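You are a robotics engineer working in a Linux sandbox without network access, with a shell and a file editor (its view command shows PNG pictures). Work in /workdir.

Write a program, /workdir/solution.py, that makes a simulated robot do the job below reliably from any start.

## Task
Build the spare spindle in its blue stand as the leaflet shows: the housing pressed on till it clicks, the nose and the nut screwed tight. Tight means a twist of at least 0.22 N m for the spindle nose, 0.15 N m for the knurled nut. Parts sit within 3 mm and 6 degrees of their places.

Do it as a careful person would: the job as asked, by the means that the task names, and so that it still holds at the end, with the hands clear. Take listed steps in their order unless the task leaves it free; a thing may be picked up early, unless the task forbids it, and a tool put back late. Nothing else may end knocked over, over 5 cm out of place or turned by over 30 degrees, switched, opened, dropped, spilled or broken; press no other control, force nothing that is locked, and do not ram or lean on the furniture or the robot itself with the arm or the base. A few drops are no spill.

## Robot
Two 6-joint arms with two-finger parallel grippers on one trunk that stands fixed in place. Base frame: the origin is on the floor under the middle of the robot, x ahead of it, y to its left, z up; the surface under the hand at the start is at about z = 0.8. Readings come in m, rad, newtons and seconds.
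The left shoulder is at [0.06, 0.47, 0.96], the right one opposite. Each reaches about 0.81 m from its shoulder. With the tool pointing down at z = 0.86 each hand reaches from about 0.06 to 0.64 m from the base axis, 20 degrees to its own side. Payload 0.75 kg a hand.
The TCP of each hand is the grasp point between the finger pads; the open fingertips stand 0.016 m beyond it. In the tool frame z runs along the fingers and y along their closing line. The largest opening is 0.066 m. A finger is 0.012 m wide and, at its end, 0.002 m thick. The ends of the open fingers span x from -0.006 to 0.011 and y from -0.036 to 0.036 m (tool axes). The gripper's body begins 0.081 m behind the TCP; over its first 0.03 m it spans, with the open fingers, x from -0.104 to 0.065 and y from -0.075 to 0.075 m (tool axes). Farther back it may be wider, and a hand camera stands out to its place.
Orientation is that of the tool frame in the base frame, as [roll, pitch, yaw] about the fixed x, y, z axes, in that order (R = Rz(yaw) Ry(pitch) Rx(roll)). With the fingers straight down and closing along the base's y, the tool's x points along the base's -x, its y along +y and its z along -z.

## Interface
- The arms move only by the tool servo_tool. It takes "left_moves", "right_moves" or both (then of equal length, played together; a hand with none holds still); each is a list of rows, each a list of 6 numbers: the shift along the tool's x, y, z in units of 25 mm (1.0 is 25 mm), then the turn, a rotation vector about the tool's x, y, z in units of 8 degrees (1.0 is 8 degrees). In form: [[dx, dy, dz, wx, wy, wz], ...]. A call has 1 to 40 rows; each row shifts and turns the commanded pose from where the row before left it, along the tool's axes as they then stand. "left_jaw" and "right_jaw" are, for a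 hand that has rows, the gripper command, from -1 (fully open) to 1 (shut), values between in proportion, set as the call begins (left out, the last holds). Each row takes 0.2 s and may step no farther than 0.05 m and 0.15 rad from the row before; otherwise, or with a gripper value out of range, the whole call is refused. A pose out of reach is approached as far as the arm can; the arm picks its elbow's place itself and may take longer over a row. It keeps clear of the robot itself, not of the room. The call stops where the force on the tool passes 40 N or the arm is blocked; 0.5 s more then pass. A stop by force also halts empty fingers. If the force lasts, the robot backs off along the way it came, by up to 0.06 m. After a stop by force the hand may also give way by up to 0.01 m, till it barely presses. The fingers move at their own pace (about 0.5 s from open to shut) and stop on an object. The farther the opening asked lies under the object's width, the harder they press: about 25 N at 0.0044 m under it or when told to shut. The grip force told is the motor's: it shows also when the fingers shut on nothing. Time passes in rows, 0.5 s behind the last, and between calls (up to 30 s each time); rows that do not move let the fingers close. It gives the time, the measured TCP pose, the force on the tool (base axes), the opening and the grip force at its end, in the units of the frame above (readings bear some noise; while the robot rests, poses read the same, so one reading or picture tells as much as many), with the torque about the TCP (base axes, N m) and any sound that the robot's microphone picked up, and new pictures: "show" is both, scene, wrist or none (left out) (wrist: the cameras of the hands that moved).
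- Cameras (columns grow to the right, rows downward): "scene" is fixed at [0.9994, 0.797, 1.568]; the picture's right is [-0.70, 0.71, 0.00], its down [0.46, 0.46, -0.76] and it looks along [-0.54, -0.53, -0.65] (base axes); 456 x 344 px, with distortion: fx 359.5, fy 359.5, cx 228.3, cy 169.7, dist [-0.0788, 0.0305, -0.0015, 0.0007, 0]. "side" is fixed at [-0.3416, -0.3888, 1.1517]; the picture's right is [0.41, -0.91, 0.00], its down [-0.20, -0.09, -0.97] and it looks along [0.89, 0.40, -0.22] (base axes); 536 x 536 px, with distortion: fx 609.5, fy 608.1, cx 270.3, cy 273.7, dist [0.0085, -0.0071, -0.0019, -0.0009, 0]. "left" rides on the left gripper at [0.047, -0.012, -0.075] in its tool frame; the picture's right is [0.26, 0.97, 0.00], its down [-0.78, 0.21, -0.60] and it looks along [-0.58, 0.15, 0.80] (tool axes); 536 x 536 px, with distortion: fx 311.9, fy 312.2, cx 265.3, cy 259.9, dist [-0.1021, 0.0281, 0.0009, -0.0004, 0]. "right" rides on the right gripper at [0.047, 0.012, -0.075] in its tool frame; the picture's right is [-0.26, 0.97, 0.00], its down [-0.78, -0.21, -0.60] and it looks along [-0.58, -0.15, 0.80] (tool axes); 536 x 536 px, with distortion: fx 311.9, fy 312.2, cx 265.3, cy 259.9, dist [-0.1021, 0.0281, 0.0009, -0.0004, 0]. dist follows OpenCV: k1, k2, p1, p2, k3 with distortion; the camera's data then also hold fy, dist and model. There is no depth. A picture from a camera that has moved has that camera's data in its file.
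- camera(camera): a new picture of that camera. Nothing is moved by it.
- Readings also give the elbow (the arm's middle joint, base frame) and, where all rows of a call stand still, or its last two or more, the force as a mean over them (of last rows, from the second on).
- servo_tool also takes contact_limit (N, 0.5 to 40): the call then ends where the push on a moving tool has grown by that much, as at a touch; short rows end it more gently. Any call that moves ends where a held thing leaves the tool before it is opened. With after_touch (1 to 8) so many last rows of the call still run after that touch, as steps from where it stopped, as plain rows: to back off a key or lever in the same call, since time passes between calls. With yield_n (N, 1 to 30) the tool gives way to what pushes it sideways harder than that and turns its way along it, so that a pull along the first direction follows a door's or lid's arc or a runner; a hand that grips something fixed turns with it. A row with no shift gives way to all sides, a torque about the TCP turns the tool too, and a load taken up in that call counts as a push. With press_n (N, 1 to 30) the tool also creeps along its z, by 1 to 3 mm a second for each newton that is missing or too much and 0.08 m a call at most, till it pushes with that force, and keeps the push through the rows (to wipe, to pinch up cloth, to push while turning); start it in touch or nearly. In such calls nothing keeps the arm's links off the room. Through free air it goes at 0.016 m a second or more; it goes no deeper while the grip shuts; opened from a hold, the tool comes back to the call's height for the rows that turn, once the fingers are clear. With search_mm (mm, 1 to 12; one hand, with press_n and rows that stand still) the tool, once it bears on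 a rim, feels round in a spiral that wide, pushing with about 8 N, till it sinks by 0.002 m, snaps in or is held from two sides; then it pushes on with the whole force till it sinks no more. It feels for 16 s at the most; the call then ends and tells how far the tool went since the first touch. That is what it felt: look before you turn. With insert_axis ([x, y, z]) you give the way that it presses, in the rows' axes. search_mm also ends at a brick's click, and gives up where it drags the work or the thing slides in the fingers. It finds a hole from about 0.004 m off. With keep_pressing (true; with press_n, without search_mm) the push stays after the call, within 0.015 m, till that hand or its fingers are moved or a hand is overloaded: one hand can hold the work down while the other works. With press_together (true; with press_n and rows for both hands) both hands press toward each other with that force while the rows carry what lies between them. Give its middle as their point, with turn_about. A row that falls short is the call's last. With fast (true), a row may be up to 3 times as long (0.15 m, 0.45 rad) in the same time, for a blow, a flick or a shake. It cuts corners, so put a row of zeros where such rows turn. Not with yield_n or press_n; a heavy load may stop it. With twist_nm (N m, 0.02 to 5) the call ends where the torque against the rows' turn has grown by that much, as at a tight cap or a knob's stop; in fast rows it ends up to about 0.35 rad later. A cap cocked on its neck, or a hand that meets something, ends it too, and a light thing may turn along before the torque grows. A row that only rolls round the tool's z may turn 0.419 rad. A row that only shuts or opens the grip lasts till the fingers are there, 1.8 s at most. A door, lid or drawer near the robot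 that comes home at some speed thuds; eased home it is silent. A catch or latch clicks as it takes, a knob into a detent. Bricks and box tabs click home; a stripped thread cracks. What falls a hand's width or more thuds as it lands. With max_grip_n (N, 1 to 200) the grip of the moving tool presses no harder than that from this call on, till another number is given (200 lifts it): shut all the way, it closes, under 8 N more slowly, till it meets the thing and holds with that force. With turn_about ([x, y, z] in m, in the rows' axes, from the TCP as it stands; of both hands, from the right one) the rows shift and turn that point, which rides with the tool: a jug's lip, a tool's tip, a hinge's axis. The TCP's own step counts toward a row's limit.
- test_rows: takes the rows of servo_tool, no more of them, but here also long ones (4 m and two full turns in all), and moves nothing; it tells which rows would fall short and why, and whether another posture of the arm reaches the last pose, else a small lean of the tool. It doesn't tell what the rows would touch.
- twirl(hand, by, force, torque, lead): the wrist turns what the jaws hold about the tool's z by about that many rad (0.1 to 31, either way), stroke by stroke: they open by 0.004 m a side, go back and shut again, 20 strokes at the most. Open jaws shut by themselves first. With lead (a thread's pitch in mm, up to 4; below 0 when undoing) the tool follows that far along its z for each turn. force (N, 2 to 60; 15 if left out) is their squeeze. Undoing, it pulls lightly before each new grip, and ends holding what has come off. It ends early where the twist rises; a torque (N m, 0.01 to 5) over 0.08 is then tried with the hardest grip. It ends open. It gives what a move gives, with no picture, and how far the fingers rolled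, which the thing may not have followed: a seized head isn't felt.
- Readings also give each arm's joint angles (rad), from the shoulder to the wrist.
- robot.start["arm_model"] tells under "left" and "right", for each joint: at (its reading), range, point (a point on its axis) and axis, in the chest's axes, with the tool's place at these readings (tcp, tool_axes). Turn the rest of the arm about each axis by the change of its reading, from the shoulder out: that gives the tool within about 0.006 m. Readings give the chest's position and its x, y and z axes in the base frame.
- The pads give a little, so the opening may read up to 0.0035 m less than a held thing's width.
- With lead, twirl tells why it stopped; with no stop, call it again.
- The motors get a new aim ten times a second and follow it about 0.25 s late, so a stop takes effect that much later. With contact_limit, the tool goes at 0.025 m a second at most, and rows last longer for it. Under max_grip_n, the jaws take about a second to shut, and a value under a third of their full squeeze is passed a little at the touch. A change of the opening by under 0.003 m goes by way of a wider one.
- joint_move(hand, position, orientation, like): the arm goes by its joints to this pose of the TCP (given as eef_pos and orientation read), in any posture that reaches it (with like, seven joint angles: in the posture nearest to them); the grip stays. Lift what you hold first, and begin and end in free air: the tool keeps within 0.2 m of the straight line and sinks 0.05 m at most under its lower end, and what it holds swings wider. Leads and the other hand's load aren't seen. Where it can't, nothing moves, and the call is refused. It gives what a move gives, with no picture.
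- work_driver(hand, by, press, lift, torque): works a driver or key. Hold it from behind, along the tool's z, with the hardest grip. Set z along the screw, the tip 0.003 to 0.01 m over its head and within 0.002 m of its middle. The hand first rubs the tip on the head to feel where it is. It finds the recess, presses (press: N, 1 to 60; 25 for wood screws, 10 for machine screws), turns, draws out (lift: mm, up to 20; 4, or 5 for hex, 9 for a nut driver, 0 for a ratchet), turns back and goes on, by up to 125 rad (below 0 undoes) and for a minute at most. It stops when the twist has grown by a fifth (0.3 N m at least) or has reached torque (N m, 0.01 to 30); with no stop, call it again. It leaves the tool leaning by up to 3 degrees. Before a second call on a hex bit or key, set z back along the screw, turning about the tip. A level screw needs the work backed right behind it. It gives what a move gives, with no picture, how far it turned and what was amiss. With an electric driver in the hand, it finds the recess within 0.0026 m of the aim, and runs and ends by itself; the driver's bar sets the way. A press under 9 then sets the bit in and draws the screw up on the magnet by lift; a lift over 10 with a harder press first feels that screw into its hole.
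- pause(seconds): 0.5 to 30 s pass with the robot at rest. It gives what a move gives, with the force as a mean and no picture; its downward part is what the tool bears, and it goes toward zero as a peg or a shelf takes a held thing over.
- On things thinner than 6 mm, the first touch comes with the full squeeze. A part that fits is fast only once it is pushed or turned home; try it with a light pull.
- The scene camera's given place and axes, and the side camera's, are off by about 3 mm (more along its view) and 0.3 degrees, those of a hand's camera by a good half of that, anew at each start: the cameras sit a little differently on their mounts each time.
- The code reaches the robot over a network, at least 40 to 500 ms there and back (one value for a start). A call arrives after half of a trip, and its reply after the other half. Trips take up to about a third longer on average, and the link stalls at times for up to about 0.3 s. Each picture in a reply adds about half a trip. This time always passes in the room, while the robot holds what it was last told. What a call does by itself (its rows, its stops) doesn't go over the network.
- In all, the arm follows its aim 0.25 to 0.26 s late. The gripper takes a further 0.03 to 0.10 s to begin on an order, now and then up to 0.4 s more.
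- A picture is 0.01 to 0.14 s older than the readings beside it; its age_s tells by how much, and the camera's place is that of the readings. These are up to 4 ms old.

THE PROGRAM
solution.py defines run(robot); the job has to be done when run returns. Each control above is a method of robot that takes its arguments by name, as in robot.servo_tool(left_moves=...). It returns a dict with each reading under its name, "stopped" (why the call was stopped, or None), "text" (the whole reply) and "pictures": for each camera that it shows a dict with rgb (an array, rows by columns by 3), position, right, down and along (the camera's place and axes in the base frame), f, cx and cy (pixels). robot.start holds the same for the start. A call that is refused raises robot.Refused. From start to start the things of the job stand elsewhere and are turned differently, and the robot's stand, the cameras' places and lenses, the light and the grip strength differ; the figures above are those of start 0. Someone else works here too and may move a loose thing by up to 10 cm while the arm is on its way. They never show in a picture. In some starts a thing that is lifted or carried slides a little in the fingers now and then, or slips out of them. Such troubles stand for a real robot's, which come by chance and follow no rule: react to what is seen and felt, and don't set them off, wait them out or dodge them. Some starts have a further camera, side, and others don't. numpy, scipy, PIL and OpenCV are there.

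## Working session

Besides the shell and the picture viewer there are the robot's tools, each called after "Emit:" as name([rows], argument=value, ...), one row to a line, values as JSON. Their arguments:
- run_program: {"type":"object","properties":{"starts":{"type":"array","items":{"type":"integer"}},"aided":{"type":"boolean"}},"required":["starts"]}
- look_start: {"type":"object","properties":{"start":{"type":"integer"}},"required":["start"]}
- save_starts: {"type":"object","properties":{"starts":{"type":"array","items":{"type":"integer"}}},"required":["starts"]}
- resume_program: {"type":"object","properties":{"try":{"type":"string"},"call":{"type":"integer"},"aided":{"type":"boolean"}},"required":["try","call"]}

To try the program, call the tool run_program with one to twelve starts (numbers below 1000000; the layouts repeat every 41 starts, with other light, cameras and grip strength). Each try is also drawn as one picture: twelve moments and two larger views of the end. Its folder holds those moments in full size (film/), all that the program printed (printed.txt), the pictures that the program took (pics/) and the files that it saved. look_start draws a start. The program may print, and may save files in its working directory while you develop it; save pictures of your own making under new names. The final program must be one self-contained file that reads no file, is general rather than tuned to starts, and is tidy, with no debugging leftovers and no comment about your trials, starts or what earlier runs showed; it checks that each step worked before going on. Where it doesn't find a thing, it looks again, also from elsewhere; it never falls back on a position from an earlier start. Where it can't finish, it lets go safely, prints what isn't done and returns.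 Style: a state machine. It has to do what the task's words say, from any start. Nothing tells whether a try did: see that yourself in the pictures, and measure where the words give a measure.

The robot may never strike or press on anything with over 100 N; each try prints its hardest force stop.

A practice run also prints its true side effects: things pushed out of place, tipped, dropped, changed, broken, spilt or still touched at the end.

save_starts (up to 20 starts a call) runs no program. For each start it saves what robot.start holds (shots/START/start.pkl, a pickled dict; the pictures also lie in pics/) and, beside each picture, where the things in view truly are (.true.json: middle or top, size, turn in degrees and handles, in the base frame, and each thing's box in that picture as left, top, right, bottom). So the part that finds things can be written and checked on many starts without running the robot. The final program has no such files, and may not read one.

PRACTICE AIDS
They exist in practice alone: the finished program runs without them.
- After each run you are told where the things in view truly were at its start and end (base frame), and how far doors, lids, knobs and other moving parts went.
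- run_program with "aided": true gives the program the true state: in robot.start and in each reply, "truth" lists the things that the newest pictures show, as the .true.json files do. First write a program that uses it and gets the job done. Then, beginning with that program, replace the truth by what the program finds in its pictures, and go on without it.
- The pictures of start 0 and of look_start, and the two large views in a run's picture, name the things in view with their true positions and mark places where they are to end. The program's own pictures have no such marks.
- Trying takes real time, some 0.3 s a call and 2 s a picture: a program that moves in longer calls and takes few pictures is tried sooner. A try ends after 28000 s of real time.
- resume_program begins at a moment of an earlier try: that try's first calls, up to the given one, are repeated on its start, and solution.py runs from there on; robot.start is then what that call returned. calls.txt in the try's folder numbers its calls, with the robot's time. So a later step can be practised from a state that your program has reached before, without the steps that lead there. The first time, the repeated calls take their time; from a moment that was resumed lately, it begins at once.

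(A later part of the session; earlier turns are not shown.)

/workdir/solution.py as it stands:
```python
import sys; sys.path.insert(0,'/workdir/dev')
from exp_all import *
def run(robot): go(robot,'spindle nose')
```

```bash
cd /workdir; ls; wc -l src/* dev/*.py; cat build.py; cat src/10* src/20* src/30*
```

```text
build.py
ckpt
dev
pics
runs
shots
solution.py
src
start0
v
   101 src/10_geometry.py
   187 src/20_shapes.py
    64 src/30_kit.py
   168 src/40_vision.py
   281 src/50_arm.py
   215 src/60_cell.py
   105 src/70_skills.py
    43 dev/ba.py
    90 dev/devtools.py
     3 dev/ed.py
    82 dev/exp_all.py
    27 dev/exp_cover.py
    58 dev/finger.py
    37 dev/kin.py
    31 dev/logw.py
    34 dev/mock.py
    12 dev/mont.py
    15 dev/plot.py
    12 dev/rect.py
     8 dev/show.py
  1133 dev/spindle.py
     8 dev/stops.py
    14 dev/t1.py
    11 dev/t10.py
    17 dev/t11.py
    28 dev/t12.py
    12 dev/t13.py
    16 dev/t14.py
    14 dev/t15.py
     7 dev/t16.py
    15 dev/t17.py
    10 dev/t18.py
    17 dev/t19.py
    12 dev/t2.py
     8 dev/t20.py
     8 dev/t21.py
    13 dev/t22.py
    31 dev/t23.py
     8 dev/t24.py
    12 dev/t25.py
     9 dev/t26.py
    12 dev/t3.py
    12 dev/t4.py
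    28 dev/t5.py
    41 dev/t6.py
    10 dev/t7.py
    30 dev/t8.py
     9 dev/t9.py
   156 dev/vis.py
  3274 total
import glob,sys
src='\n\n'.join(open(f).read() for f in sorted(glob.glob('/workdir/src/[0-9]*.py')))
open('/workdir/dev/spindle.py','w').write(src)
if len(sys.argv)>1: open('/workdir/solution.py','w').write(src)
print(len(src.splitlines()),'lines')
"""Builds the spare spindle in its blue stand, in the order of the leaflet.

All places are kept in the frame of the kit board: the origin is on the mat under the middle of the stand, z is up.
The hand cameras fit wire models to the edges in their pictures. That finds the parts, and it also corrects each
arm's readings, which are off by some degrees.
"""
import itertools

import cv2
import numpy as np
from scipy.sparse.csgraph import dijkstra
from scipy.spatial import ConvexHull
from scipy.spatial.distance import cdist
from scipy.spatial.transform import Rotation

MM = 1e-3
DEG = np.pi / 180
UP = np.array([0.0, 0.0, 1.0])


# ---------------------------------------------------------------- geometry

def unit(v):
    return v / (np.linalg.norm(v, axis=-1, keepdims=True) + 1e-15)


def cross(a, b):
    return a[..., [1, 2, 0]] * b[..., [2, 0, 1]] - a[..., [2, 0, 1]] * b[..., [1, 2, 0]]


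def angle_between(a, b):
    return np.arccos(np.clip(unit(a) @ unit(b), -1, 1))


def about_y(a):
    c, s = np.cos(a), np.sin(a)
    return np.array([[c, 0, s], [0, 1, 0], [-s, 0, c]])


def about_z(a):
    c, s = np.cos(a), np.sin(a)
    return np.array([[c, -s, 0], [s, c, 0], [0, 0, 1]])


def rotation(vector):
    return cv2.Rodrigues(np.asarray(vector, float))[0]


def rotation_vector(matrix):
    return Rotation.from_matrix(matrix).as_rotvec()


def swing(a, b):
    """The least rotation that takes direction a to direction b."""
    axis = cross(a, b)
    if np.linalg.norm(axis) < 1e-9:
        axis = cross(a, np.array([0.6, 0.48, 0.64]))
    return rotation(unit(axis) * angle_between(a, b))


def frame(turn=None, place=(0, 0, 0)):
    pose = np.eye(4)
    if turn is not None:
        pose[:3, :3] = turn
    pose[:3, 3] = place
    return pose


def inverse(pose):
    return frame(pose[:3, :3].T, -pose[:3, 3] @ pose[:3, :3])


def apply(pose, points):
    return points @ pose[:3, :3].T + pose[:3, 3]


def shifted(pose, by):
    return frame(pose[:3, :3], pose[:3, 3] + by)


def moved(pose, twist):
    """The pose shifted by twist[:3] and turned by twist[3:] about its own origin."""
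    return frame(rotation(twist[3:]) @ pose[:3, :3], pose[:3, 3] + twist[:3])


def twist_between(start, end):
    return np.concatenate([end[:3, 3] - start[:3, 3], rotation_vector(end[:3, :3] @ start[:3, :3].T)])


def turned_about(pose, point, turn):
    return frame(turn @ pose[:3, :3], turn @ (pose[:3, 3] - point) + point)


def circle(count, phase=0.0):
    a = phase + np.arange(count) * 2 * np.pi / count
    return np.stack([np.cos(a), np.sin(a), 0 * a], 1)


def spread(place, turn):
    """Covariance of a pose from the deviations of its place and of its turn (one number or three each)."""
    return np.diag(np.concatenate([np.broadcast_to(place, 3), np.broadcast_to(turn, 3)]) ** 2)
# ---------------------------------------------------------------- shapes
# A shape gives its edges as seen from an eye (points, tangents, outward normals, labels), tells which points it hides
# from that eye, and has a cloud of surface points for clearance checks. Sizes are given in mm.

class Lathe:
    """A turned body. The profile of (radius, height) runs outward along the bottom and up the outer wall."""

    def __init__(self, profile, faint=()):
        self.start = np.array([p[:2] for p in profile], float) * MM
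        self.end = np.roll(self.start, -1, 0)
        along = unit(self.end - self.start)
        self.normal = np.stack([along[:, 1], -along[:, 0]], 1)
        self.corner_normal = unit(self.normal + np.roll(self.normal, 1, 0))
        self.rims = [i for i, (r, _) in enumerate(self.start) if r > 0 and i not in faint]
        self.walls = [i for i in range(len(profile))
                      if self.normal[i, 0] > 0.2 and self.end[i, 1] - self.start[i, 1] > 1.4 * MM]
        self.radius, self.height = self.start.max(0)
        self.middle = UP * (self.height + self.start[:, 1].min()) / 2
        self.reach = np.hypot(self.radius, self.height - self.middle[2])
        levels = np.linspace(self.start[:, 1].min(), self.height, int(self.height / (5 * MM)) + 2)
        radii = [self.radius_at(z) for z in levels]
        self.cloud = np.vstack([circle(int(r / MM) + 6) * r + UP * z for r, z in zip(radii, levels)])

    def radius_at(self, z):
        (r0, z0), (r1, z1) = self.start.T, self.end.T
        spans = (z0 - 1e-9 <= z) & (z <= z1 + 1e-9) & (z1 > z0)
        return np.max((r0 + (r1 - r0) * (z - z0) / np.where(spans, z1 - z0, 1))[spans], initial=0)

    def edges(self, eye, step):
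        found = []
        distance, bearing = np.hypot(eye[0], eye[1]), np.arctan2(eye[1], eye[0])
        for i in self.rims:
            r, z = self.start[i]
            out = circle(max(12, int(2 * np.pi * r / step)), bearing)
            normal = out * self.corner_normal[i, 0] + UP * self.corner_normal[i, 1]
            found.append((out * r + UP * z, cross(UP, out), normal, np.full(len(out), i)))
        for i in self.walls:
            (r, z), (nr, nz), run = self.start[i], self.normal[i], self.end[i] - self.start[i]
            grazing = (r - nz / nr * (eye[2] - z)) / max(distance, 1e-9)
            if abs(grazing) < 1:
                count = max(1, int(np.linalg.norm(run) / step))
                line = self.start[i] + (np.arange(count)[:, None] + 0.5) / count * run
                for side in (-1, 1):
                    out = np.repeat(circle(1, bearing + side * np.arccos(grazing)), count, 0)
                    found.append((line[:, :1] * out + line[:, 1:] * UP, nr * UP - nz * out, nr * out + nz * UP,
                                  np.full(count, 100 + i)))
        return [np.concatenate(column) for column in zip(*found)]

    def crossings(self, points, eye):
        """For each point and face, how far along the way to the eye the face is met (nan where it is not)."""
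        ray = eye - points
        a, b, c = [(u[:, :2] * v[:, :2]).sum(1)[:, None] for u, v in ((ray, ray), (points, ray), (points, points))]
        z, dz = points[:, 2:], ray[:, 2:]
        (r0, z0), (r1, z1) = self.start.T, self.end.T
        with np.errstate(all="ignore"):
            t = (z0 - z) / dz
            rr = a * t * t + 2 * b * t + c
            best = np.where((z0 == z1) & ((rr - r0 * r0) * (rr - r1 * r1) <= 0) & (t > 0) & (t < 1), t, np.nan)
            slope = (r1 - r0) / (z1 - z0)
            u, v = r0 + slope * (z - z0), slope * dz
            a, b = a - v * v, b - u * v
            root = np.sqrt(b * b - a * (c - u * u))
            for t in ((root - b) / a, (-root - b) / a):
                at = z + t * dz
                best = np.fmax(best, np.where((t > 0) & (t < 1) & ((at - z0) * (at - z1) <= 0), t, np.nan))
        return best

    def hides(self, points, eye):
        return np.isfinite(self.crossings(points, eye)).any(1)


class Hull:
    """A convex body around some points."""

    def __init__(self, corners):
        self.corners = np.array(corners, float) * MM
        planes = np.unique(ConvexHull(self.corners).equations.round(7), axis=0)
        self.normals, self.offsets = planes[:, :3], planes[:, 3]
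        self.middle = (self.corners.min(0) + self.corners.max(0)) / 2
        self.reach = np.linalg.norm(self.corners - self.middle, axis=1).max()
        bevels = [way for way in itertools.product((-1.0, 0, 1), repeat=3) if np.count_nonzero(way) > 1]
        self.ways = np.vstack([self.normals, unit(np.array(bevels))]).T
        self.extents = (self.corners @ self.ways).max(0)

    def distance(self, points):
        return (points @ self.ways - self.extents).max(-1)

    def hides(self, points, eye):
        outside, rate = points @ self.normals.T + self.offsets, (eye - points) @ self.normals.T
        with np.errstate(all="ignore"):
            t = -outside / rate
        return np.where(rate < 0, t, 0).max(1, initial=0) < np.where(rate >= 0, t, 1).min(1, initial=1)


def box(x, y, z):
    return Hull(list(itertools.product(x, y, z)))


class Block(Hull):
    """An upright block with rounded corners. Its foot lies in its own shadow and gives no edge."""

    def __init__(self, length, width, bottom, top, rounding):
        self.half = np.array([length / 2 - rounding, width / 2 - rounding, 0]) * MM
        self.bottom, self.top, self.rounding = bottom * MM, top * MM, rounding * MM
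        out = circle(16, np.pi / 16)
        rim = out * self.rounding + np.sign(out) * self.half
        super().__init__(np.vstack([rim + UP * self.bottom, rim + UP * self.top]) / MM)
        rim = self.rim(4 * MM)[0]
        self.cloud = np.vstack([rim * scale + UP * self.top for scale in (1, 0.85, 0.7, 0.55)]
                               + [rim[::2] + UP * z for z in np.arange(self.bottom, self.top, 8 * MM)])

    def rim(self, step):
        points, normals = [], []
        for quarter in range(4):
            turn = about_z(quarter * np.pi / 2)
            a, b, _ = np.abs(self.half @ turn)
            count, bend = max(2, int(2 * b / step)), int(self.rounding * np.pi / 2 / step + 0.5)
            along = np.concatenate([((np.arange(count) + 0.5) / count * 2 - 1) * b, np.full(bend, b)])
            bearing = np.concatenate([np.zeros(count), (np.arange(bend) + 0.5) / max(bend, 1) * np.pi / 2])
            out = np.stack([np.cos(bearing), np.sin(bearing), 0 * bearing], 1)
            points.append((np.stack([a + 0 * along, along, 0 * along], 1) + out * self.rounding) @ turn.T)
            normals.append(out @ turn.T)
        return np.vstack(points), np.vstack(normals)

    def edges(self, eye, step):
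        rim, out = self.rim(step)
        found = [(rim + UP * self.top, cross(UP, out), unit(out + UP), np.zeros(len(rim), int))]
        count = int((self.top - self.bottom) / step)
        levels = self.bottom + (np.arange(count)[:, None] + 0.5) / max(count, 1) * (self.top - self.bottom)
        for signs, side in itertools.product(np.sign(circle(4, np.pi / 4)), (-1, 1)):
            corner = signs * self.half
            x, y, _ = eye - corner
            out = circle(1, np.arctan2(y, x) + side * np.arccos(min(1, self.rounding / np.hypot(x, y))))
            if count > 2 and (out * signs >= 0).all():
                out = np.repeat(out, count, 0)
                found.append((corner + out * self.rounding + levels * UP, UP + 0 * out, out, np.full(count, 100)))
        return [np.concatenate(column) for column in zip(*found)]


class Stand(Block):
    """The blue block with its round pocket."""

    def __init__(self):
        super().__init__(110, 110, 0, 33, 8)
        self.pocket = Lathe([(27.75, 33), (26.6, 31.7), (26.6, 25)], faint=(2,))
        self.pocket.corner_normal[:] = (-0.7, 0.7)
        self.pocket.walls = []

    def edges(self, eye, step):
        rims = self.pocket.edges(eye, step)
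        rims[3] = rims[3] + 1
        return [np.concatenate(pair) for pair in zip(super().edges(eye, step), rims)]

    def hides(self, points, eye):
        (mouth, _), (wall, level), (_, floor) = self.pocket.start
        within = (np.hypot(points[:, 0], points[:, 1]) < mouth) & (points[:, 2] > floor)
        out = points + (eye - points) * np.maximum((level - points[:, 2:]) / (eye[2] - points[:, 2:]), 0)
        walled = (np.hypot(out[:, 0], out[:, 1]) > wall) & (points[:, 2] < level)
        return np.where(within, walled, super().hides(points, eye))


class Thing:
    """A shape at a pose. `doubt` is the covariance of that pose, or None while the pose is taken as known."""

    def __init__(self, name, shape, pose=None, doubt=None):
        self.name, self.shape, self.pose, self.doubt = name, shape, pose, doubt

    @property
    def place(self):
        return self.pose[:3, 3]

    @property
    def axis(self):
        return self.pose[:3, 2]

    @property
    def middle(self):
        return apply(self.pose, self.shape.middle)

    def hides(self, points, eye):
        sight = unit(points - eye)
        offset = self.middle - eye
        hidden = offset @ offset - (sight @ offset) ** 2 < self.shape.reach ** 2
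        if hidden.any():
            back = inverse(self.pose)
            hidden[hidden] = self.shape.hides(apply(back, points[hidden]), apply(back, eye))
        return hidden
# ---------------------------------------------------------------- the kit

TABLE = -10 * MM
STAND_TOP = 33 * MM
BOARD = Thing("board", box((-125, 135), (-280, 280), (-10, -2)), frame())

PROFILES = {
    "rear cover": [(5, 0), (26, 0), (26, 18), (21.5, 18), (21.5, 25), (20.3, 26), (14.2, 26), (13.4, 25.2), (13.4, 20), (5, 20)],
    "small bearing": [(5, 0), (13, 0), (13, 12), (10.8, 12), (7.2, 12), (5, 12)],
    "rotor": [(0, 0), (4.5, 0), (4.5, 28), (14.5, 28), (14.5, 76), (10, 76), (10, 88), (7, 88), (7, 156), (5.2, 156), (5.2, 140), (0, 140)],
    "motor housing": [(22, 0), (26, 0), (26, 12), (26, 27), (26, 63), (23.5, 63), (23.5, 75), (20, 75), (20, 62), (16, 62), (16, 10), (22, 10)],
    "cooling fan": [(7.5, 0), (19, 0), (19, 10), (17.3, 10), (10.3, 10), (7.5, 10)],
    "large bearing": [(7.6, 0), (16, 0), (16, 13), (13.8, 13), (9.7, 13), (7.6, 13)],
    "spindle nose": [(24, 0), (27.5, 0), (27.5, 18), (20, 36), (7.5, 36), (7.5, 34), (24, 14)],
    "dust ring": [(7.7, 0), (14, 0), (14, 9), (7.7, 9)],
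    "brass collet": [(3, 0), (4.5, 0), (6, 18), (3, 18)],
    "long trimming burr": [(0, 0), (2.8, 0), (2.8, 50), (0, 50)],
    "knurled nut": [(7.5, 0), (12.3, 0), (12.3, 17), (10.3, 22), (4.2, 22), (4.2, 18), (7.5, 18)],
}


# name: height of the grip on the part, height of its foot when it first meets its seat, and when it is home
PLACES = {
    "rear cover": (13, 33, 25),
    "small bearing": (9.5, 51, 45),
    "rotor": (66, 57, 29),
    "motor housing": (50, 185, 44.5),
    "cooling fan": (6, 185, 117),
    "large bearing": (8, 185, 127),
    "spindle nose": (11, 185, 106),
    "dust ring": (5.5, 185, 142),
    "brass collet": (14, 185, 169),
    "long trimming burr": (28, 187, 160),
    "knurled nut": (11, 210, 168),
}


class Part(Thing):
    def __init__(self, name):
        super().__init__(name, Lathe(PROFILES[name]))
        self.grip, self.entry, self.seat = np.array(PLACES[name]) * MM
        self.width = 2 * self.shape.radius_at(self.grip)


def fixtures():
    """What is fixed to the board."""
    def at(x, y):
        return frame(None, (x * MM, y * MM, 0))
    return [Thing("board", Block(260, 560, -10, -0.5, 0.1), at(5, 0)),
            Thing("mat", Block(254, 554, -1, 0, 0.1), at(5, 0)),
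            Thing("label", Block(13, 130, -1, 0.2, 0.1), at(-113, 0)),
            Thing("stand", Stand(), at(0, 0)),
            Thing("rotor block", Block(47, 47, 0, 30, 4.6), at(80, 225)),
            Thing("burr block", Block(103.5, 35, 0, 12, 4.7), at(55, -220))]


def furniture():
    """What stands around the board."""
    shelf = [(x, y, z) for x in (-120, 215) for y, z in ((-365, 365), (-365, 325), (-520, 225), (-520, 400))]
    easel = [(x, y, z) for y in (300, 770) for x, z in ((-110, -10), (10, 265), (40, 265), (130, -10))]
    return [Hull(shelf), Hull(easel), box((-175, 700), (-700, -490), (-10, 600)),
            box((170, 400), (-105, -70), (85, 135)), box((270, 400), (-125, -50), (-10, 135)),
            box((320, 650), (-300, 200), (-10, 280)), box((245, 345), (180, 600), (-10, 100)),
            box((-900, -180), (-900, 900), (-100, 25))]
```

```bash
cd /workdir; cat src/40* src/50*
```

```text
# ---------------------------------------------------------------- pictures

class View:
    """A picture, its lens, and the camera's pose with its covariance."""

    def __init__(self, picture, pose, doubt=None, mask=None):
        self.rgb, self.pose, self.expected, self.doubt = picture["rgb"], pose, pose, doubt
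        self.focal = np.array([picture["f"], picture.get("fy", picture["f"])])
        self.centre = np.array([picture["cx"], picture["cy"]])
        self.distortion = np.array(picture.get("dist", np.zeros(5)), float)
        self.size = np.array(self.rgb.shape[1::-1])
        self.smooth = cv2.GaussianBlur(self.rgb.astype(np.float32), (0, 0), 0.7)
        self.mask = np.zeros(self.rgb.shape[:2], np.uint8) if mask is None else mask

    @property
    def eye(self):
        return self.pose[:3, 3]

    def pixels(self, local):
        flat = np.clip(local[..., :2] / np.maximum(local[..., 2:], 1e-3), -2, 2)
        x, y = flat[..., 0], flat[..., 1]
        k1, k2, p1, p2, k3 = self.distortion
        r = x * x + y * y
        gain = 1 + r * (k1 + r * (k2 + r * k3))
        return np.stack([x * gain + 2 * p1 * x * y + p2 * (r + 2 * x * x),
                         y * gain + p1 * (r + 2 * y * y) + 2 * p2 * x * y], -1) * self.focal + self.centre

    def project(self, points):
        return self.pixels((points - self.eye) @ self.pose[:3, :3])

    def rays(self, pixels):
        lens = np.array([[self.focal[0], 0, self.centre[0]], [0, self.focal[1], self.centre[1]], [0, 0, 1]])
        flat = cv2.undistortPointsIter(np.array(pixels, float).reshape(-1, 1, 2), lens, self.distortion, None, None,
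                                       (cv2.TERM_CRITERIA_COUNT, 12, 0)).reshape(-1, 2)
        return unit(np.column_stack([flat, np.ones(len(flat))])) @ self.pose[:3, :3].T

    def on_level(self, pixels, z):
        rays = self.rays(pixels)
        return self.eye + rays * ((z - self.eye[2]) / np.minimum(rays[:, 2:], -1e-3))

    def shows(self, points):
        """Which points fall inside the picture and beside the hand's own fingers."""
        pixels = self.project(points)
        ok = ((points - self.eye) @ self.pose[:3, 2] > 0.02) & (pixels > 3).all(-1) & (pixels < self.size - 4).all(-1)
        ok[ok] = self.mask[pixels[ok, 1].astype(int), pixels[ok, 0].astype(int)] == 0
        return ok

    def colours(self, pixels):
        pixels = pixels.astype(np.float32)
        return cv2.remap(self.smooth, pixels[..., 0], pixels[..., 1], cv2.INTER_LINEAR, borderMode=cv2.BORDER_REPLICATE)

    def outline(self, thing, hiders=(), spacing=3.0):
        """The visible edges of a thing, in its own frame: points, tangents, labels."""
        eye = apply(inverse(thing.pose), self.eye)
        step = spacing * np.linalg.norm(eye - thing.shape.middle) / self.focal[0]
        points, tangents, normals, labels = thing.shape.edges(eye, step)
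        lifted = points + normals * 0.15 * MM
        placed = apply(thing.pose, lifted)
        ok = self.shows(placed)
        ok[ok] = ~thing.shape.hides(lifted[ok], eye)
        for hider in hiders:
            if hider is not thing and ok.any():
                ok[ok] = ~hider.hides(placed[ok], self.eye)
        return points[ok], tangents[ok], labels[ok]

    def across(self, points, tangents):
        """Pixels of edge points, the edges' normals there, and how far a point's shift moves it along that normal."""
        pixels = self.project(points)
        slopes = (self.project(points[:, None] + np.eye(3) * 1e-5) - pixels[:, None]) / 1e-5
        along = unit(np.einsum("nij,ni->nj", slopes, tangents))
        normals = np.stack([along[:, 1], -along[:, 0]], 1)
        return pixels, normals, np.einsum("nij,nj->ni", slopes, normals)

    def steps(self, pixels, normals, reach):
        """Offsets and strengths (0 to 1) of the steps in colour along each normal."""
        k = np.arange(-reach - 1, reach + 2)
        line = pixels[:, None] + k[:, None] * normals[:, None]
        aside = 1.2 * np.stack([-normals[:, 1], normals[:, 0]], 1)[:, None]
        colour = (self.colours(line) + self.colours(line + aside) + self.colours(line - aside)) / 3
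        slope = np.linalg.norm(colour[:, 2:] - colour[:, :-2], axis=2) / 2
        a, b, c = slope[:, :-2], slope[:, 1:-1], slope[:, 2:]
        offsets = k[2:-2] + np.clip(0.5 * (a - c) / np.minimum(a - 2 * b + c, -1e-6), -0.5, 0.5)
        contrast = (b / (colour[:, 2:-2].mean(2) + 25)) ** 2
        return offsets, np.where((b > a) & (b >= c), contrast / (contrast + 0.06 ** 2), 0)

    def edge_maps(self, blur):
        """Blurred edge strength for each of twelve directions."""
        gx, gy = (cv2.Sobel(self.smooth, cv2.CV_32F, *d) / 8 for d in ((1, 0), (0, 1)))
        xx, yy, xy = (gx * gx).sum(2), (gy * gy).sum(2), (gx * gy).sum(2)
        contrast = (xx + yy) / (self.smooth.mean(2) + 25) ** 2
        strength = contrast / (contrast + 0.06 ** 2) * (self.mask == 0)
        direction = np.arctan2(2 * xy, xx - yy) / 2
        return np.array([cv2.GaussianBlur((strength * np.cos(direction - k * np.pi / 12) ** 8).astype(np.float32),
                                          (0, 0), blur) for k in range(12)])

    def edge_score(self, maps, pixels, normals):
        direction = np.round(np.arctan2(normals[..., 1], normals[..., 0]) * 12 / np.pi).astype(int) % 12
        whole = np.round(pixels).astype(int)
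        inside = np.clip(whole, 0, self.size - 1)
        return maps[direction, inside[..., 1], inside[..., 0]] * (whole == inside).all(-1)


def nearest_steps(offsets, strengths, expected, width):
    """Where the picture's edge lies near each expected offset, and how surely there is one."""
    weight = strengths * np.exp(-0.5 * ((offsets - expected[:, None]) / width) ** 2)
    total = weight.sum(1)
    return (weight * offsets).sum(1) / (total + 1e-9), total / (total + 0.15)


def fit(views, things, hiders, widths=(3, 2, 1.3, 0.9, 0.7)):
    """Moves the cameras and things that are in doubt until the things' edges lie on those in the pictures.

    `hiders` lists for each view what may stand in the way. Returns for each view and thing how many edge points
    were in sight and what share of them was found.
    """
    free = [item for item in list(views) + list(things) if item.doubt is not None]
    slot = {item: np.arange(6 * k, 6 * k + 6) for k, item in enumerate(free)}
    first = {item: item.expected if item in views else item.pose for item in free}
    prior = np.zeros((6 * len(free),) * 2)
    for item in free:
        prior[np.ix_(slot[item], slot[item])] = np.linalg.inv(item.doubt)
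    support, outlines, matrix = {}, {}, prior
    for stage, width in enumerate(widths):
        if stage % 2 == 0:
            outlines = {(view, thing): view.outline(thing, hidden, 3.0 if width < 1.5 else 4.5)
                        for view, hidden in zip(views, hiders) for thing in things}
        terms = []
        for (view, thing), (points, tangents, _) in outlines.items():
            support[view, thing] = (len(points), 0.0)
            if len(points):
                points = apply(thing.pose, points)
                pixels, normals, pull = view.across(points, tangents @ thing.pose[:3, :3].T)
                jacobian = np.zeros((len(points), len(prior)))
                for item, sign in ((view, -1), (thing, 1)):
                    if item in slot:
                        jacobian[:, slot[item]] = sign * np.hstack([pull, cross(points - item.pose[:3, 3], pull)])
                terms.append((view, thing, jacobian, *view.steps(pixels, normals, int(2.5 * width + 2))))
        so_far = np.concatenate([twist_between(first[item], item.pose) for item in free] + [[]])
        change = np.zeros(len(prior))
        for _ in range(5):
            matrix, vector = prior.copy(), -prior @ so_far
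            for view, thing, jacobian, offsets, strengths in terms:
                offset, sure = nearest_steps(offsets, strengths, jacobian @ change, width)
                weighted = jacobian.T * sure / (2 * width) ** 2
                matrix += weighted @ jacobian
                vector += weighted @ offset
                support[view, thing] = (len(sure), sure.mean())
            change = np.linalg.solve(matrix, vector)
        for item in free:
            item.pose = moved(item.pose, change[slot[item]])
    doubt = np.linalg.inv(matrix)
    for item in free:
        item.doubt = doubt[np.ix_(slot[item], slot[item])]
    return support


def turn_onto_edges(view, things, pivot, span, step):
    """Turns the camera about a pivot, within a span, to where the things' edges match best."""
    outlines = [(thing, *view.outline(thing, things, 7.0)[:2]) for thing in things]
    points = np.vstack([apply(thing.pose, p) for thing, p, _ in outlines])
    if len(points) == 0:
        return
    normals = view.across(points, np.vstack([t @ thing.pose[:3, :3].T for thing, _, t in outlines]))[1]
    maps = view.edge_maps(0.45 * step * view.focal[0])
    turns = Rotation.from_rotvec(list(itertools.product(np.arange(-span, span + 1e-6, step), repeat=3))).as_matrix()
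    scores = np.concatenate([view.edge_score(maps, view.project((points - pivot) @ batch + pivot), normals).sum(1)
                             for batch in np.array_split(turns, 1 + len(turns) // 200)])
    view.pose = turned_about(view.pose, pivot, turns[scores.argmax()])
# ---------------------------------------------------------------- arms

UPPER_ARM, FOREARM, HAND, BEND = 0.30594, 0.3, 0.1997, 0.1974
LOWEST = np.array([-3.0, -1.75, 0.1, -2.95, -1.75, -2.93])
HIGHEST = np.array([3.0, 1.17, 3.0, 2.95, 2.1, 2.93])
SLACK = np.array([2.5, 8.0, 7.0, 2.0, 4.0, 1.5]) * 1e-3    # half of each joint's dead band, rad
SAG = np.array([0.0, -8.0, -7.5, 0.0, -2.0, 0.0]) * 1e-3   # command less reading in the middle of that band
STIFFNESS = np.array([43.0, 265.0, 227.0, 10.4, 37.0, 10.4])  # N m per rad
FULL_OPENING = 0.066
PINCH = np.array([4.0, 0, 15.0]) * MM                       # where the fingertips bear on a part

# One finger, in the tool frame less half the opening: its tip and its root, and the edges that its camera sees well.
FINGER = [[(x, y, 15.9) for x in (-1.6, 8.4) for y in (0, 1.6)] + [(x, y, -37) for x in (-20, 19) for y in (5, 24.5)],
          [(x, y, z) for y in (5.5, 27) for x, z in
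           ((19, -37), (26, -44), (28, -51), (25, -58), (19, -81), (-21, -81), (-25.5, -52), (-20, -37))]]
FINGER_EDGES = np.array([[(-3.02, 0.22, 11.45), (-23.67, 5.90, -46.53)], [(-0.96, -0.17, 15.64), (7.31, 0.08, 16.36)],
                         [(0.81, 2.00, -5.16), (-15.66, 6.43, -52.02)], [(2.49, 1.92, -4.32), (9.50, 5.25, -39.49)],
                         [(9.28, 2.34, 11.82), (14.92, 14.76, -16.41)]]) * MM
FINGER_HULLS = [(side, Hull(np.array(corners) * (1, side, 1))) for corners in FINGER for side in (-1, 1)]
PALM_HULLS = [box((-104, 65), (-75, 75), (-125, -81)), box((30, 65), (-35, 35), (-100, -68)),
              box((-45, 45), (-45, 45), (-235, -125))]


def hand_hulls(tool, opening):
    return ([Thing("finger", hull, shifted(tool, tool[:3, 1] * side * opening / 2)) for side, hull in FINGER_HULLS]
            + [Thing("palm", hull, tool) for hull in PALM_HULLS])


class FingerEdges:
    """The edges of both open fingers, as a shape."""
    middle = np.zeros(3)

    def __init__(self, opening):
        t = np.linspace(0, 1, 25)[:, None, None]
        start, end = FINGER_EDGES[:, 0], FINGER_EDGES[:, 1]
        points = (start + t * (end - start)).reshape(-1, 3) + (0, opening / 2, 0)
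        tangents = np.tile(unit(end - start), (len(t), 1))
        self.points, self.tangents = (np.vstack([v, v * (1, -1, 1)]) for v in (points, tangents))

    def edges(self, eye, step):
        return self.points, self.tangents, 0 * self.points, np.zeros(len(self.points), int)

    def hides(self, points, eye):
        return np.zeros(len(points), bool)


class Arm:
    """One arm: its readings, its command, and a Kalman filter on how the true pose differs from the read one.

    The filter's states are offsets of the six joints, sag of three of them, a shift and a tilt of the shoulder, an
    offset of the tool, and a rest that holds only near the present posture.
    """
    REST = np.repeat([0.7 * MM, 0.15 * DEG], 3)
    PRIOR = np.concatenate([np.array([1.5, 1, 1, 3, 3, 3]) * DEG, np.full(3, 1 * DEG), np.full(3, 10 * MM),
                            np.full(2, 0.3 * DEG), np.repeat([1 * MM, 0.2 * DEG], 3), REST])

    def __init__(self, side, reply):
        self.side, self.sign = side, 1 if side == "left" else -1
        self.shoulder = np.array([0.06, 0.47 * self.sign, 0.96])
        self.base = frame()
        self.errors, self.doubt = np.zeros(len(self.PRIOR)), np.diag(self.PRIOR ** 2)
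        self.q = self.seen_at = None
        self.read(reply)
        self.edges = np.array([SAG - SLACK, SAG + SLACK])
        self.aim = self.forward(self.q + self.band(self.q).mean(0))
        self.jaw = FULL_OPENING
        self.held = self.in_hand = None
        self.mount = None
        self.parked = np.array([-1.15 * self.sign, -0.8, 2.25, 0, 1.1, 0])

    # kinematics as the motors tell it, in the robot's frame

    def links(self, q):
        """The tool's pose, and each joint's axis with a point on it."""
        waist = about_z(q[0])
        fore = waist @ about_y(q[1] + q[2])
        rolled = fore @ about_z(q[3])
        tool = rolled @ about_y(q[4]) @ about_z(q[5])
        elbow = self.shoulder + UPPER_ARM * (waist @ about_y(q[1] + BEND))[:, 2]
        wrist = elbow + FOREARM * fore[:, 2]
        axes = np.array([UP, waist[:, 1], waist[:, 1], fore[:, 2], rolled[:, 1], tool[:, 2]])
        return frame(tool, wrist + HAND * tool[:, 2]), axes, np.array([self.shoulder] * 2 + [elbow] + [wrist] * 3)

    def forward(self, q):
        return self.links(q)[0]

    def jacobian(self, q, point=np.zeros(3)):
        """Twist of a point of the tool for each joint's turn."""
        tool, axes, pivots = self.links(q)
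        return np.hstack([cross(axes, apply(tool, point) - pivots), axes]).T

    def backward(self, tool):
        """Joints for a pose, with the elbow up and the forearm rolled least; None if it is out of reach."""
        x, y, z = wrist = tool[:3, 3] - HAND * tool[:3, 2] - self.shoulder
        bend = (wrist @ wrist - UPPER_ARM ** 2 - FOREARM ** 2) / (2 * UPPER_ARM * FOREARM)
        if abs(bend) > 1:
            return None
        waist, elbow = np.arctan2(y, x), np.arccos(bend)
        lift = np.arctan2(np.hypot(x, y), z) - np.arctan2(FOREARM * np.sin(elbow), UPPER_ARM + FOREARM * bend)
        hand = (about_z(waist) @ about_y(lift + elbow)).T @ tool[:3, :3]
        flip = 1 if hand[0, 2] >= 0 else -1
        return np.array([waist, lift - BEND, elbow + BEND, np.arctan2(flip * hand[1, 2], flip * hand[0, 2]),
                         flip * np.arccos(np.clip(hand[2, 2], -1, 1)),
                         np.arctan2(flip * hand[2, 1], -flip * hand[2, 0])])

    def nearest(self, tool, q, damping=0.003):
        """Joints for a pose, found by small steps from q."""
        for _ in range(6):
            jacobian, miss = self.jacobian(q), twist_between(self.forward(q), tool)
            q = q + np.linalg.solve(jacobian.T @ jacobian + damping ** 2 * np.eye(6), jacobian.T @ miss)
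        return q

    def read(self, reply):
        def value(name):
            return np.array(reply[f"{self.side}_{name}"], float)
        joints = value("joint angles")[[0, 1, 3, 4, 5, 6]] * np.array([-self.sign, 1, 1, -self.sign, 1, -self.sign])
        pose = frame(Rotation.from_euler("xyz", value("orientation")).as_matrix(), value("eef_pos"))
        self.q = self.nearest(pose, joints, 0.02)
        self.unexplained = inverse(self.forward(self.q)) @ pose
        self.opening = float(value("gripper_width"))
        self.force, self.torque = value("force"), value("torque")

    # the true pose, in the board's frame

    def tool_at(self, q, errors=None):
        e = self.errors if errors is None else errors
        upper, fore, hand = np.sin(q[1] + BEND), np.sin(q[1] + q[2]), np.sin(q[1] + q[2] + q[4] * np.cos(q[3]))
        sag = np.array([0, e[6] * (0.55 * upper + 0.35 * fore + 0.1 * hand), e[7] * (0.78 * fore + 0.22 * hand),
                        0, e[8] * hand, 0])
        tool = turned_about(self.forward(q + e[:6] + sag), self.shoulder, rotation([e[12], e[13], 0]))
        return moved(self.base @ shifted(tool, e[9:12]) @ moved(frame(), e[14:20]), e[20:])

    @property
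    def tool(self):
        return self.tool_at(self.q) @ self.unexplained

    def joints_for(self, tool, near=None):
        """The readings at which the tool truly has that pose; None if it is out of reach."""
        q = self.backward(inverse(self.base) @ tool) if near is None else near
        for _ in range(3 if near is None else 4):
            if q is None:
                return None
            wanted = self.forward(q) @ inverse(self.tool_at(q)) @ tool
            q = self.backward(wanted) if near is None else self.nearest(wanted, q)
        return q

    def heading(self, point):
        """The bearing of a point from the shoulder."""
        x, y, _ = point - apply(self.base, self.shoulder)
        return np.arctan2(y, x)

    def strain(self, q):
        """How awkward a posture is; infinite if the arm cannot take it."""
        if q is None or (q < LOWEST).any() or (q > HIGHEST).any() or q[2] < 0.52:
            return np.inf
        return ((q[3] / 0.9) ** 2 + (q[5] / 2.5) ** 2 + (max(0.85 - q[2], 0) / 0.3) ** 2
                + (max(0.42 - abs(q[4]), 0) / 0.12) ** 2)

    def spheres(self, q):
        """Spheres (x, y, z, radius) around the forearm and the hand."""
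        tool, _, pivots = self.links(q)
        forearm = pivots[2] + np.linspace(0, 1, 6)[:, None] * (pivots[3] - pivots[2])
        hand = np.array([(0, 0, -150, 50), (0, 45, -100, 40), (0, -45, -100, 40), (35, 0, -95, 38), (-68, 0, -100, 42)]
                        + [(0, side * (self.opening / MM / 2 + y), z, r) for side in (-1, 1)
                           for y, z, r in ((15, -50, 30), (10, -18, 20), (3, 6, 12))]) * MM
        points = apply(self.base, np.vstack([forearm, apply(tool, hand[:, :3])]) + self.errors[9:12])
        return np.column_stack([points, np.concatenate([np.full(6, 0.045), hand[:, 3]])])

    def camera(self):
        """The camera's pose, and its change with each state of the filter."""
        if self.seen_at is not None:
            keep = np.exp(-np.abs(self.q - self.seen_at).sum() / 1.0 - 0.02)
            scale = np.concatenate([np.ones(20), np.full(6, keep)])
            self.errors = self.errors * scale
            self.doubt = self.doubt * np.outer(scale, scale) + np.diag((1 - scale ** 2) * self.PRIOR ** 2)
        self.seen_at = self.q
        mount = self.unexplained @ self.mount
        pose = self.tool_at(self.q) @ mount
        slopes = [twist_between(pose, self.tool_at(self.q, self.errors + step) @ mount) / 1e-6
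                  for step in np.eye(len(self.errors)) * 1e-6]
        return pose, np.array(slopes).T

    def view(self, picture):
        pose, slopes = self.camera()
        view = View(picture, pose, slopes @ self.doubt @ slopes.T)
        for hull in hand_hulls(self.tool, self.opening)[:4]:
            corners = hull.shape.corners
            t = np.linspace(0, 1, 7)[:, None, None, None]
            points = apply(hull.pose, (corners[:, None] * t + corners * (1 - t)).reshape(-1, 3))
            points = points[(points - view.eye) @ view.pose[:3, 2] > 8 * MM]
            cv2.fillConvexPoly(view.mask, cv2.convexHull(np.round(view.project(points)).astype(np.int32)), 1)
        view.mask = cv2.dilate(view.mask, cv2.getStructuringElement(cv2.MORPH_ELLIPSE, (9, 9)))
        view.slopes = slopes
        return view

    def learn(self, view):
        """Takes a view's fitted camera pose into the filter."""
        slopes = view.slopes
        before = slopes @ self.doubt @ slopes.T
        gain = self.doubt @ slopes.T @ np.linalg.inv(before)
        self.doubt = self.doubt - gain @ (before - view.doubt) @ gain.T
        for _ in range(3):
            pose = self.tool_at(self.q) @ self.unexplained @ self.mount
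            self.errors = self.errors + gain @ twist_between(pose, view.pose)

    def find_mount(self, picture, reply):
        """Finds how the camera sits on the hand from the edges of the open fingers."""
        read = frame(Rotation.from_euler("xyz", reply[f"{self.side}_orientation"]).as_matrix(),
                     reply[f"{self.side}_eef_pos"])
        view = View(picture, inverse(read) @ camera_pose(picture), spread(1.5 * MM, 0.2 * DEG))
        fit([view], [Thing("fingers", FingerEdges(self.opening), frame())], [[]], (6, 4, 3, 2, 1.3, 0.9, 0.7))
        self.mount = view.pose

    # commands

    def band(self, q):
        """Command less reading of each joint while it turns back and forth. The shoulder's band grows with the reach."""
        reach = max(0, 0.55 * np.sin(q[1] + BEND) + 0.4 * np.sin(q[1] + q[2]))
        return self.edges - np.outer([43e-3, 7e-3], [0, reach, 0, 0, 0, 0])

    def lag(self):
        return self.nearest(self.aim, self.q, 0.02) - self.q

    def learn_band(self, before):
        """A joint that has just moved freely stands at an edge of its dead band, which shows where that edge lies."""
        motion, (low, high) = self.q - before, self.lag() - self.band(self.q)
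        back, forth = (0.9 * np.clip(sense * motion / 3e-3 - 0.7, 0, 1) for sense in (-1, 1))
        low, high = np.where(low < 0, 0.7 + back / 4, back) * low, np.where(high > 0, 0.7 + forth / 4, forth) * high
        width = np.clip(self.edges[1] - self.edges[0] + 0.3 * (high - low), 1.2 * SLACK, 3.5 * SLACK)
        self.edges = np.where(abs(low) > abs(high), self.edges[0] + low + np.outer([0, 1], width),
                              self.edges[1] + high - np.outer([1, 0], width))

    def rows(self, path, pace, push):
        """Rows along a path of joints. Each joint's command leads by its dead band, and by what makes the push."""
        low, high = self.band(self.q)
        rows, last, within = [], self.q, np.clip((self.lag() - low) / (high - low), 0, 1)
        for goal in path:
            jacobian, (low, high) = self.jacobian(last), self.band(goal)
            within = np.clip(within + (goal - last) / 4e-3, 0, 1)
            lead = low + within * (high - low) + jacobian.T @ push / STIFFNESS
            travel = np.abs(jacobian * (goal - last))
            count = int(max(np.linalg.norm(travel[:3].sum(1)) / 0.05, np.linalg.norm(travel[3:].sum(1)) / 0.17) / pace)
            for share in np.linspace(0, 1, count + 2)[0 if count else 1:]:
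                rows += self.rows_to(self.forward(last + share * (goal - last) + lead))
            last = goal
        return rows

    def rows_to(self, aim, step=0.047):
        twist = twist_between(self.aim, aim)
        count = 1 + int(max(np.linalg.norm(twist[:3]) / step, np.linalg.norm(twist[3:]) / 0.14))
        rows = []
        for _ in range(count):
            local = twist.reshape(2, 3) @ self.aim[:3, :3] / count
            rows.append([float(v) for v in (local / [[0.025], [8 * DEG]]).ravel()])
            self.aim = moved(self.aim, twist / count)
        return rows

    def nudged(self, point, shift, turn):
        """The command that shifts a point of the tool so far, though some joints may stay within their dead bands."""
        low, high = self.band(self.q)
        lag, jacobian = np.clip(self.lag(), low, high), self.jacobian(self.q)
        joints = np.linalg.solve(jacobian.T @ jacobian + 1e-4 * np.eye(6), jacobian.T)
        here = apply(self.tool_at(self.q), point)
        lever = np.array([apply(self.tool_at(self.q + step), point) - here for step in np.eye(6) * 1e-6]).T / 1e-6
        command = np.concatenate([shift, turn]).reshape(2, 3) @ self.base[:3, :3]
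        for _ in range(200):
            lead = lag + joints @ command.ravel()
            command[0] += 0.4 * (shift - lever @ (lead - np.clip(lead, low, high))) @ self.base[:3, :3]
        return moved(self.aim, command.ravel())

    def slant(self, q, aside):
        """A steep way down, per unit of height, along which neither the shoulder nor the elbow has to turn back."""
        _, axes, pivots = self.links(q)
        shoulder, elbow = cross(axes[1], pivots[3] - pivots[1:3])
        way = 0.5 * shoulder / -shoulder[2] + 0.5 * elbow / -elbow[2] + UP
        return self.base[:3, :3] @ (way / max(1, np.linalg.norm(way) / 0.3) - UP + aside * axes[1])


def camera_pose(picture):
    axes = np.column_stack([picture["right"], picture["down"], picture["along"]])
    return frame(Rotation.from_matrix(axes).as_matrix(), picture["position"])
```

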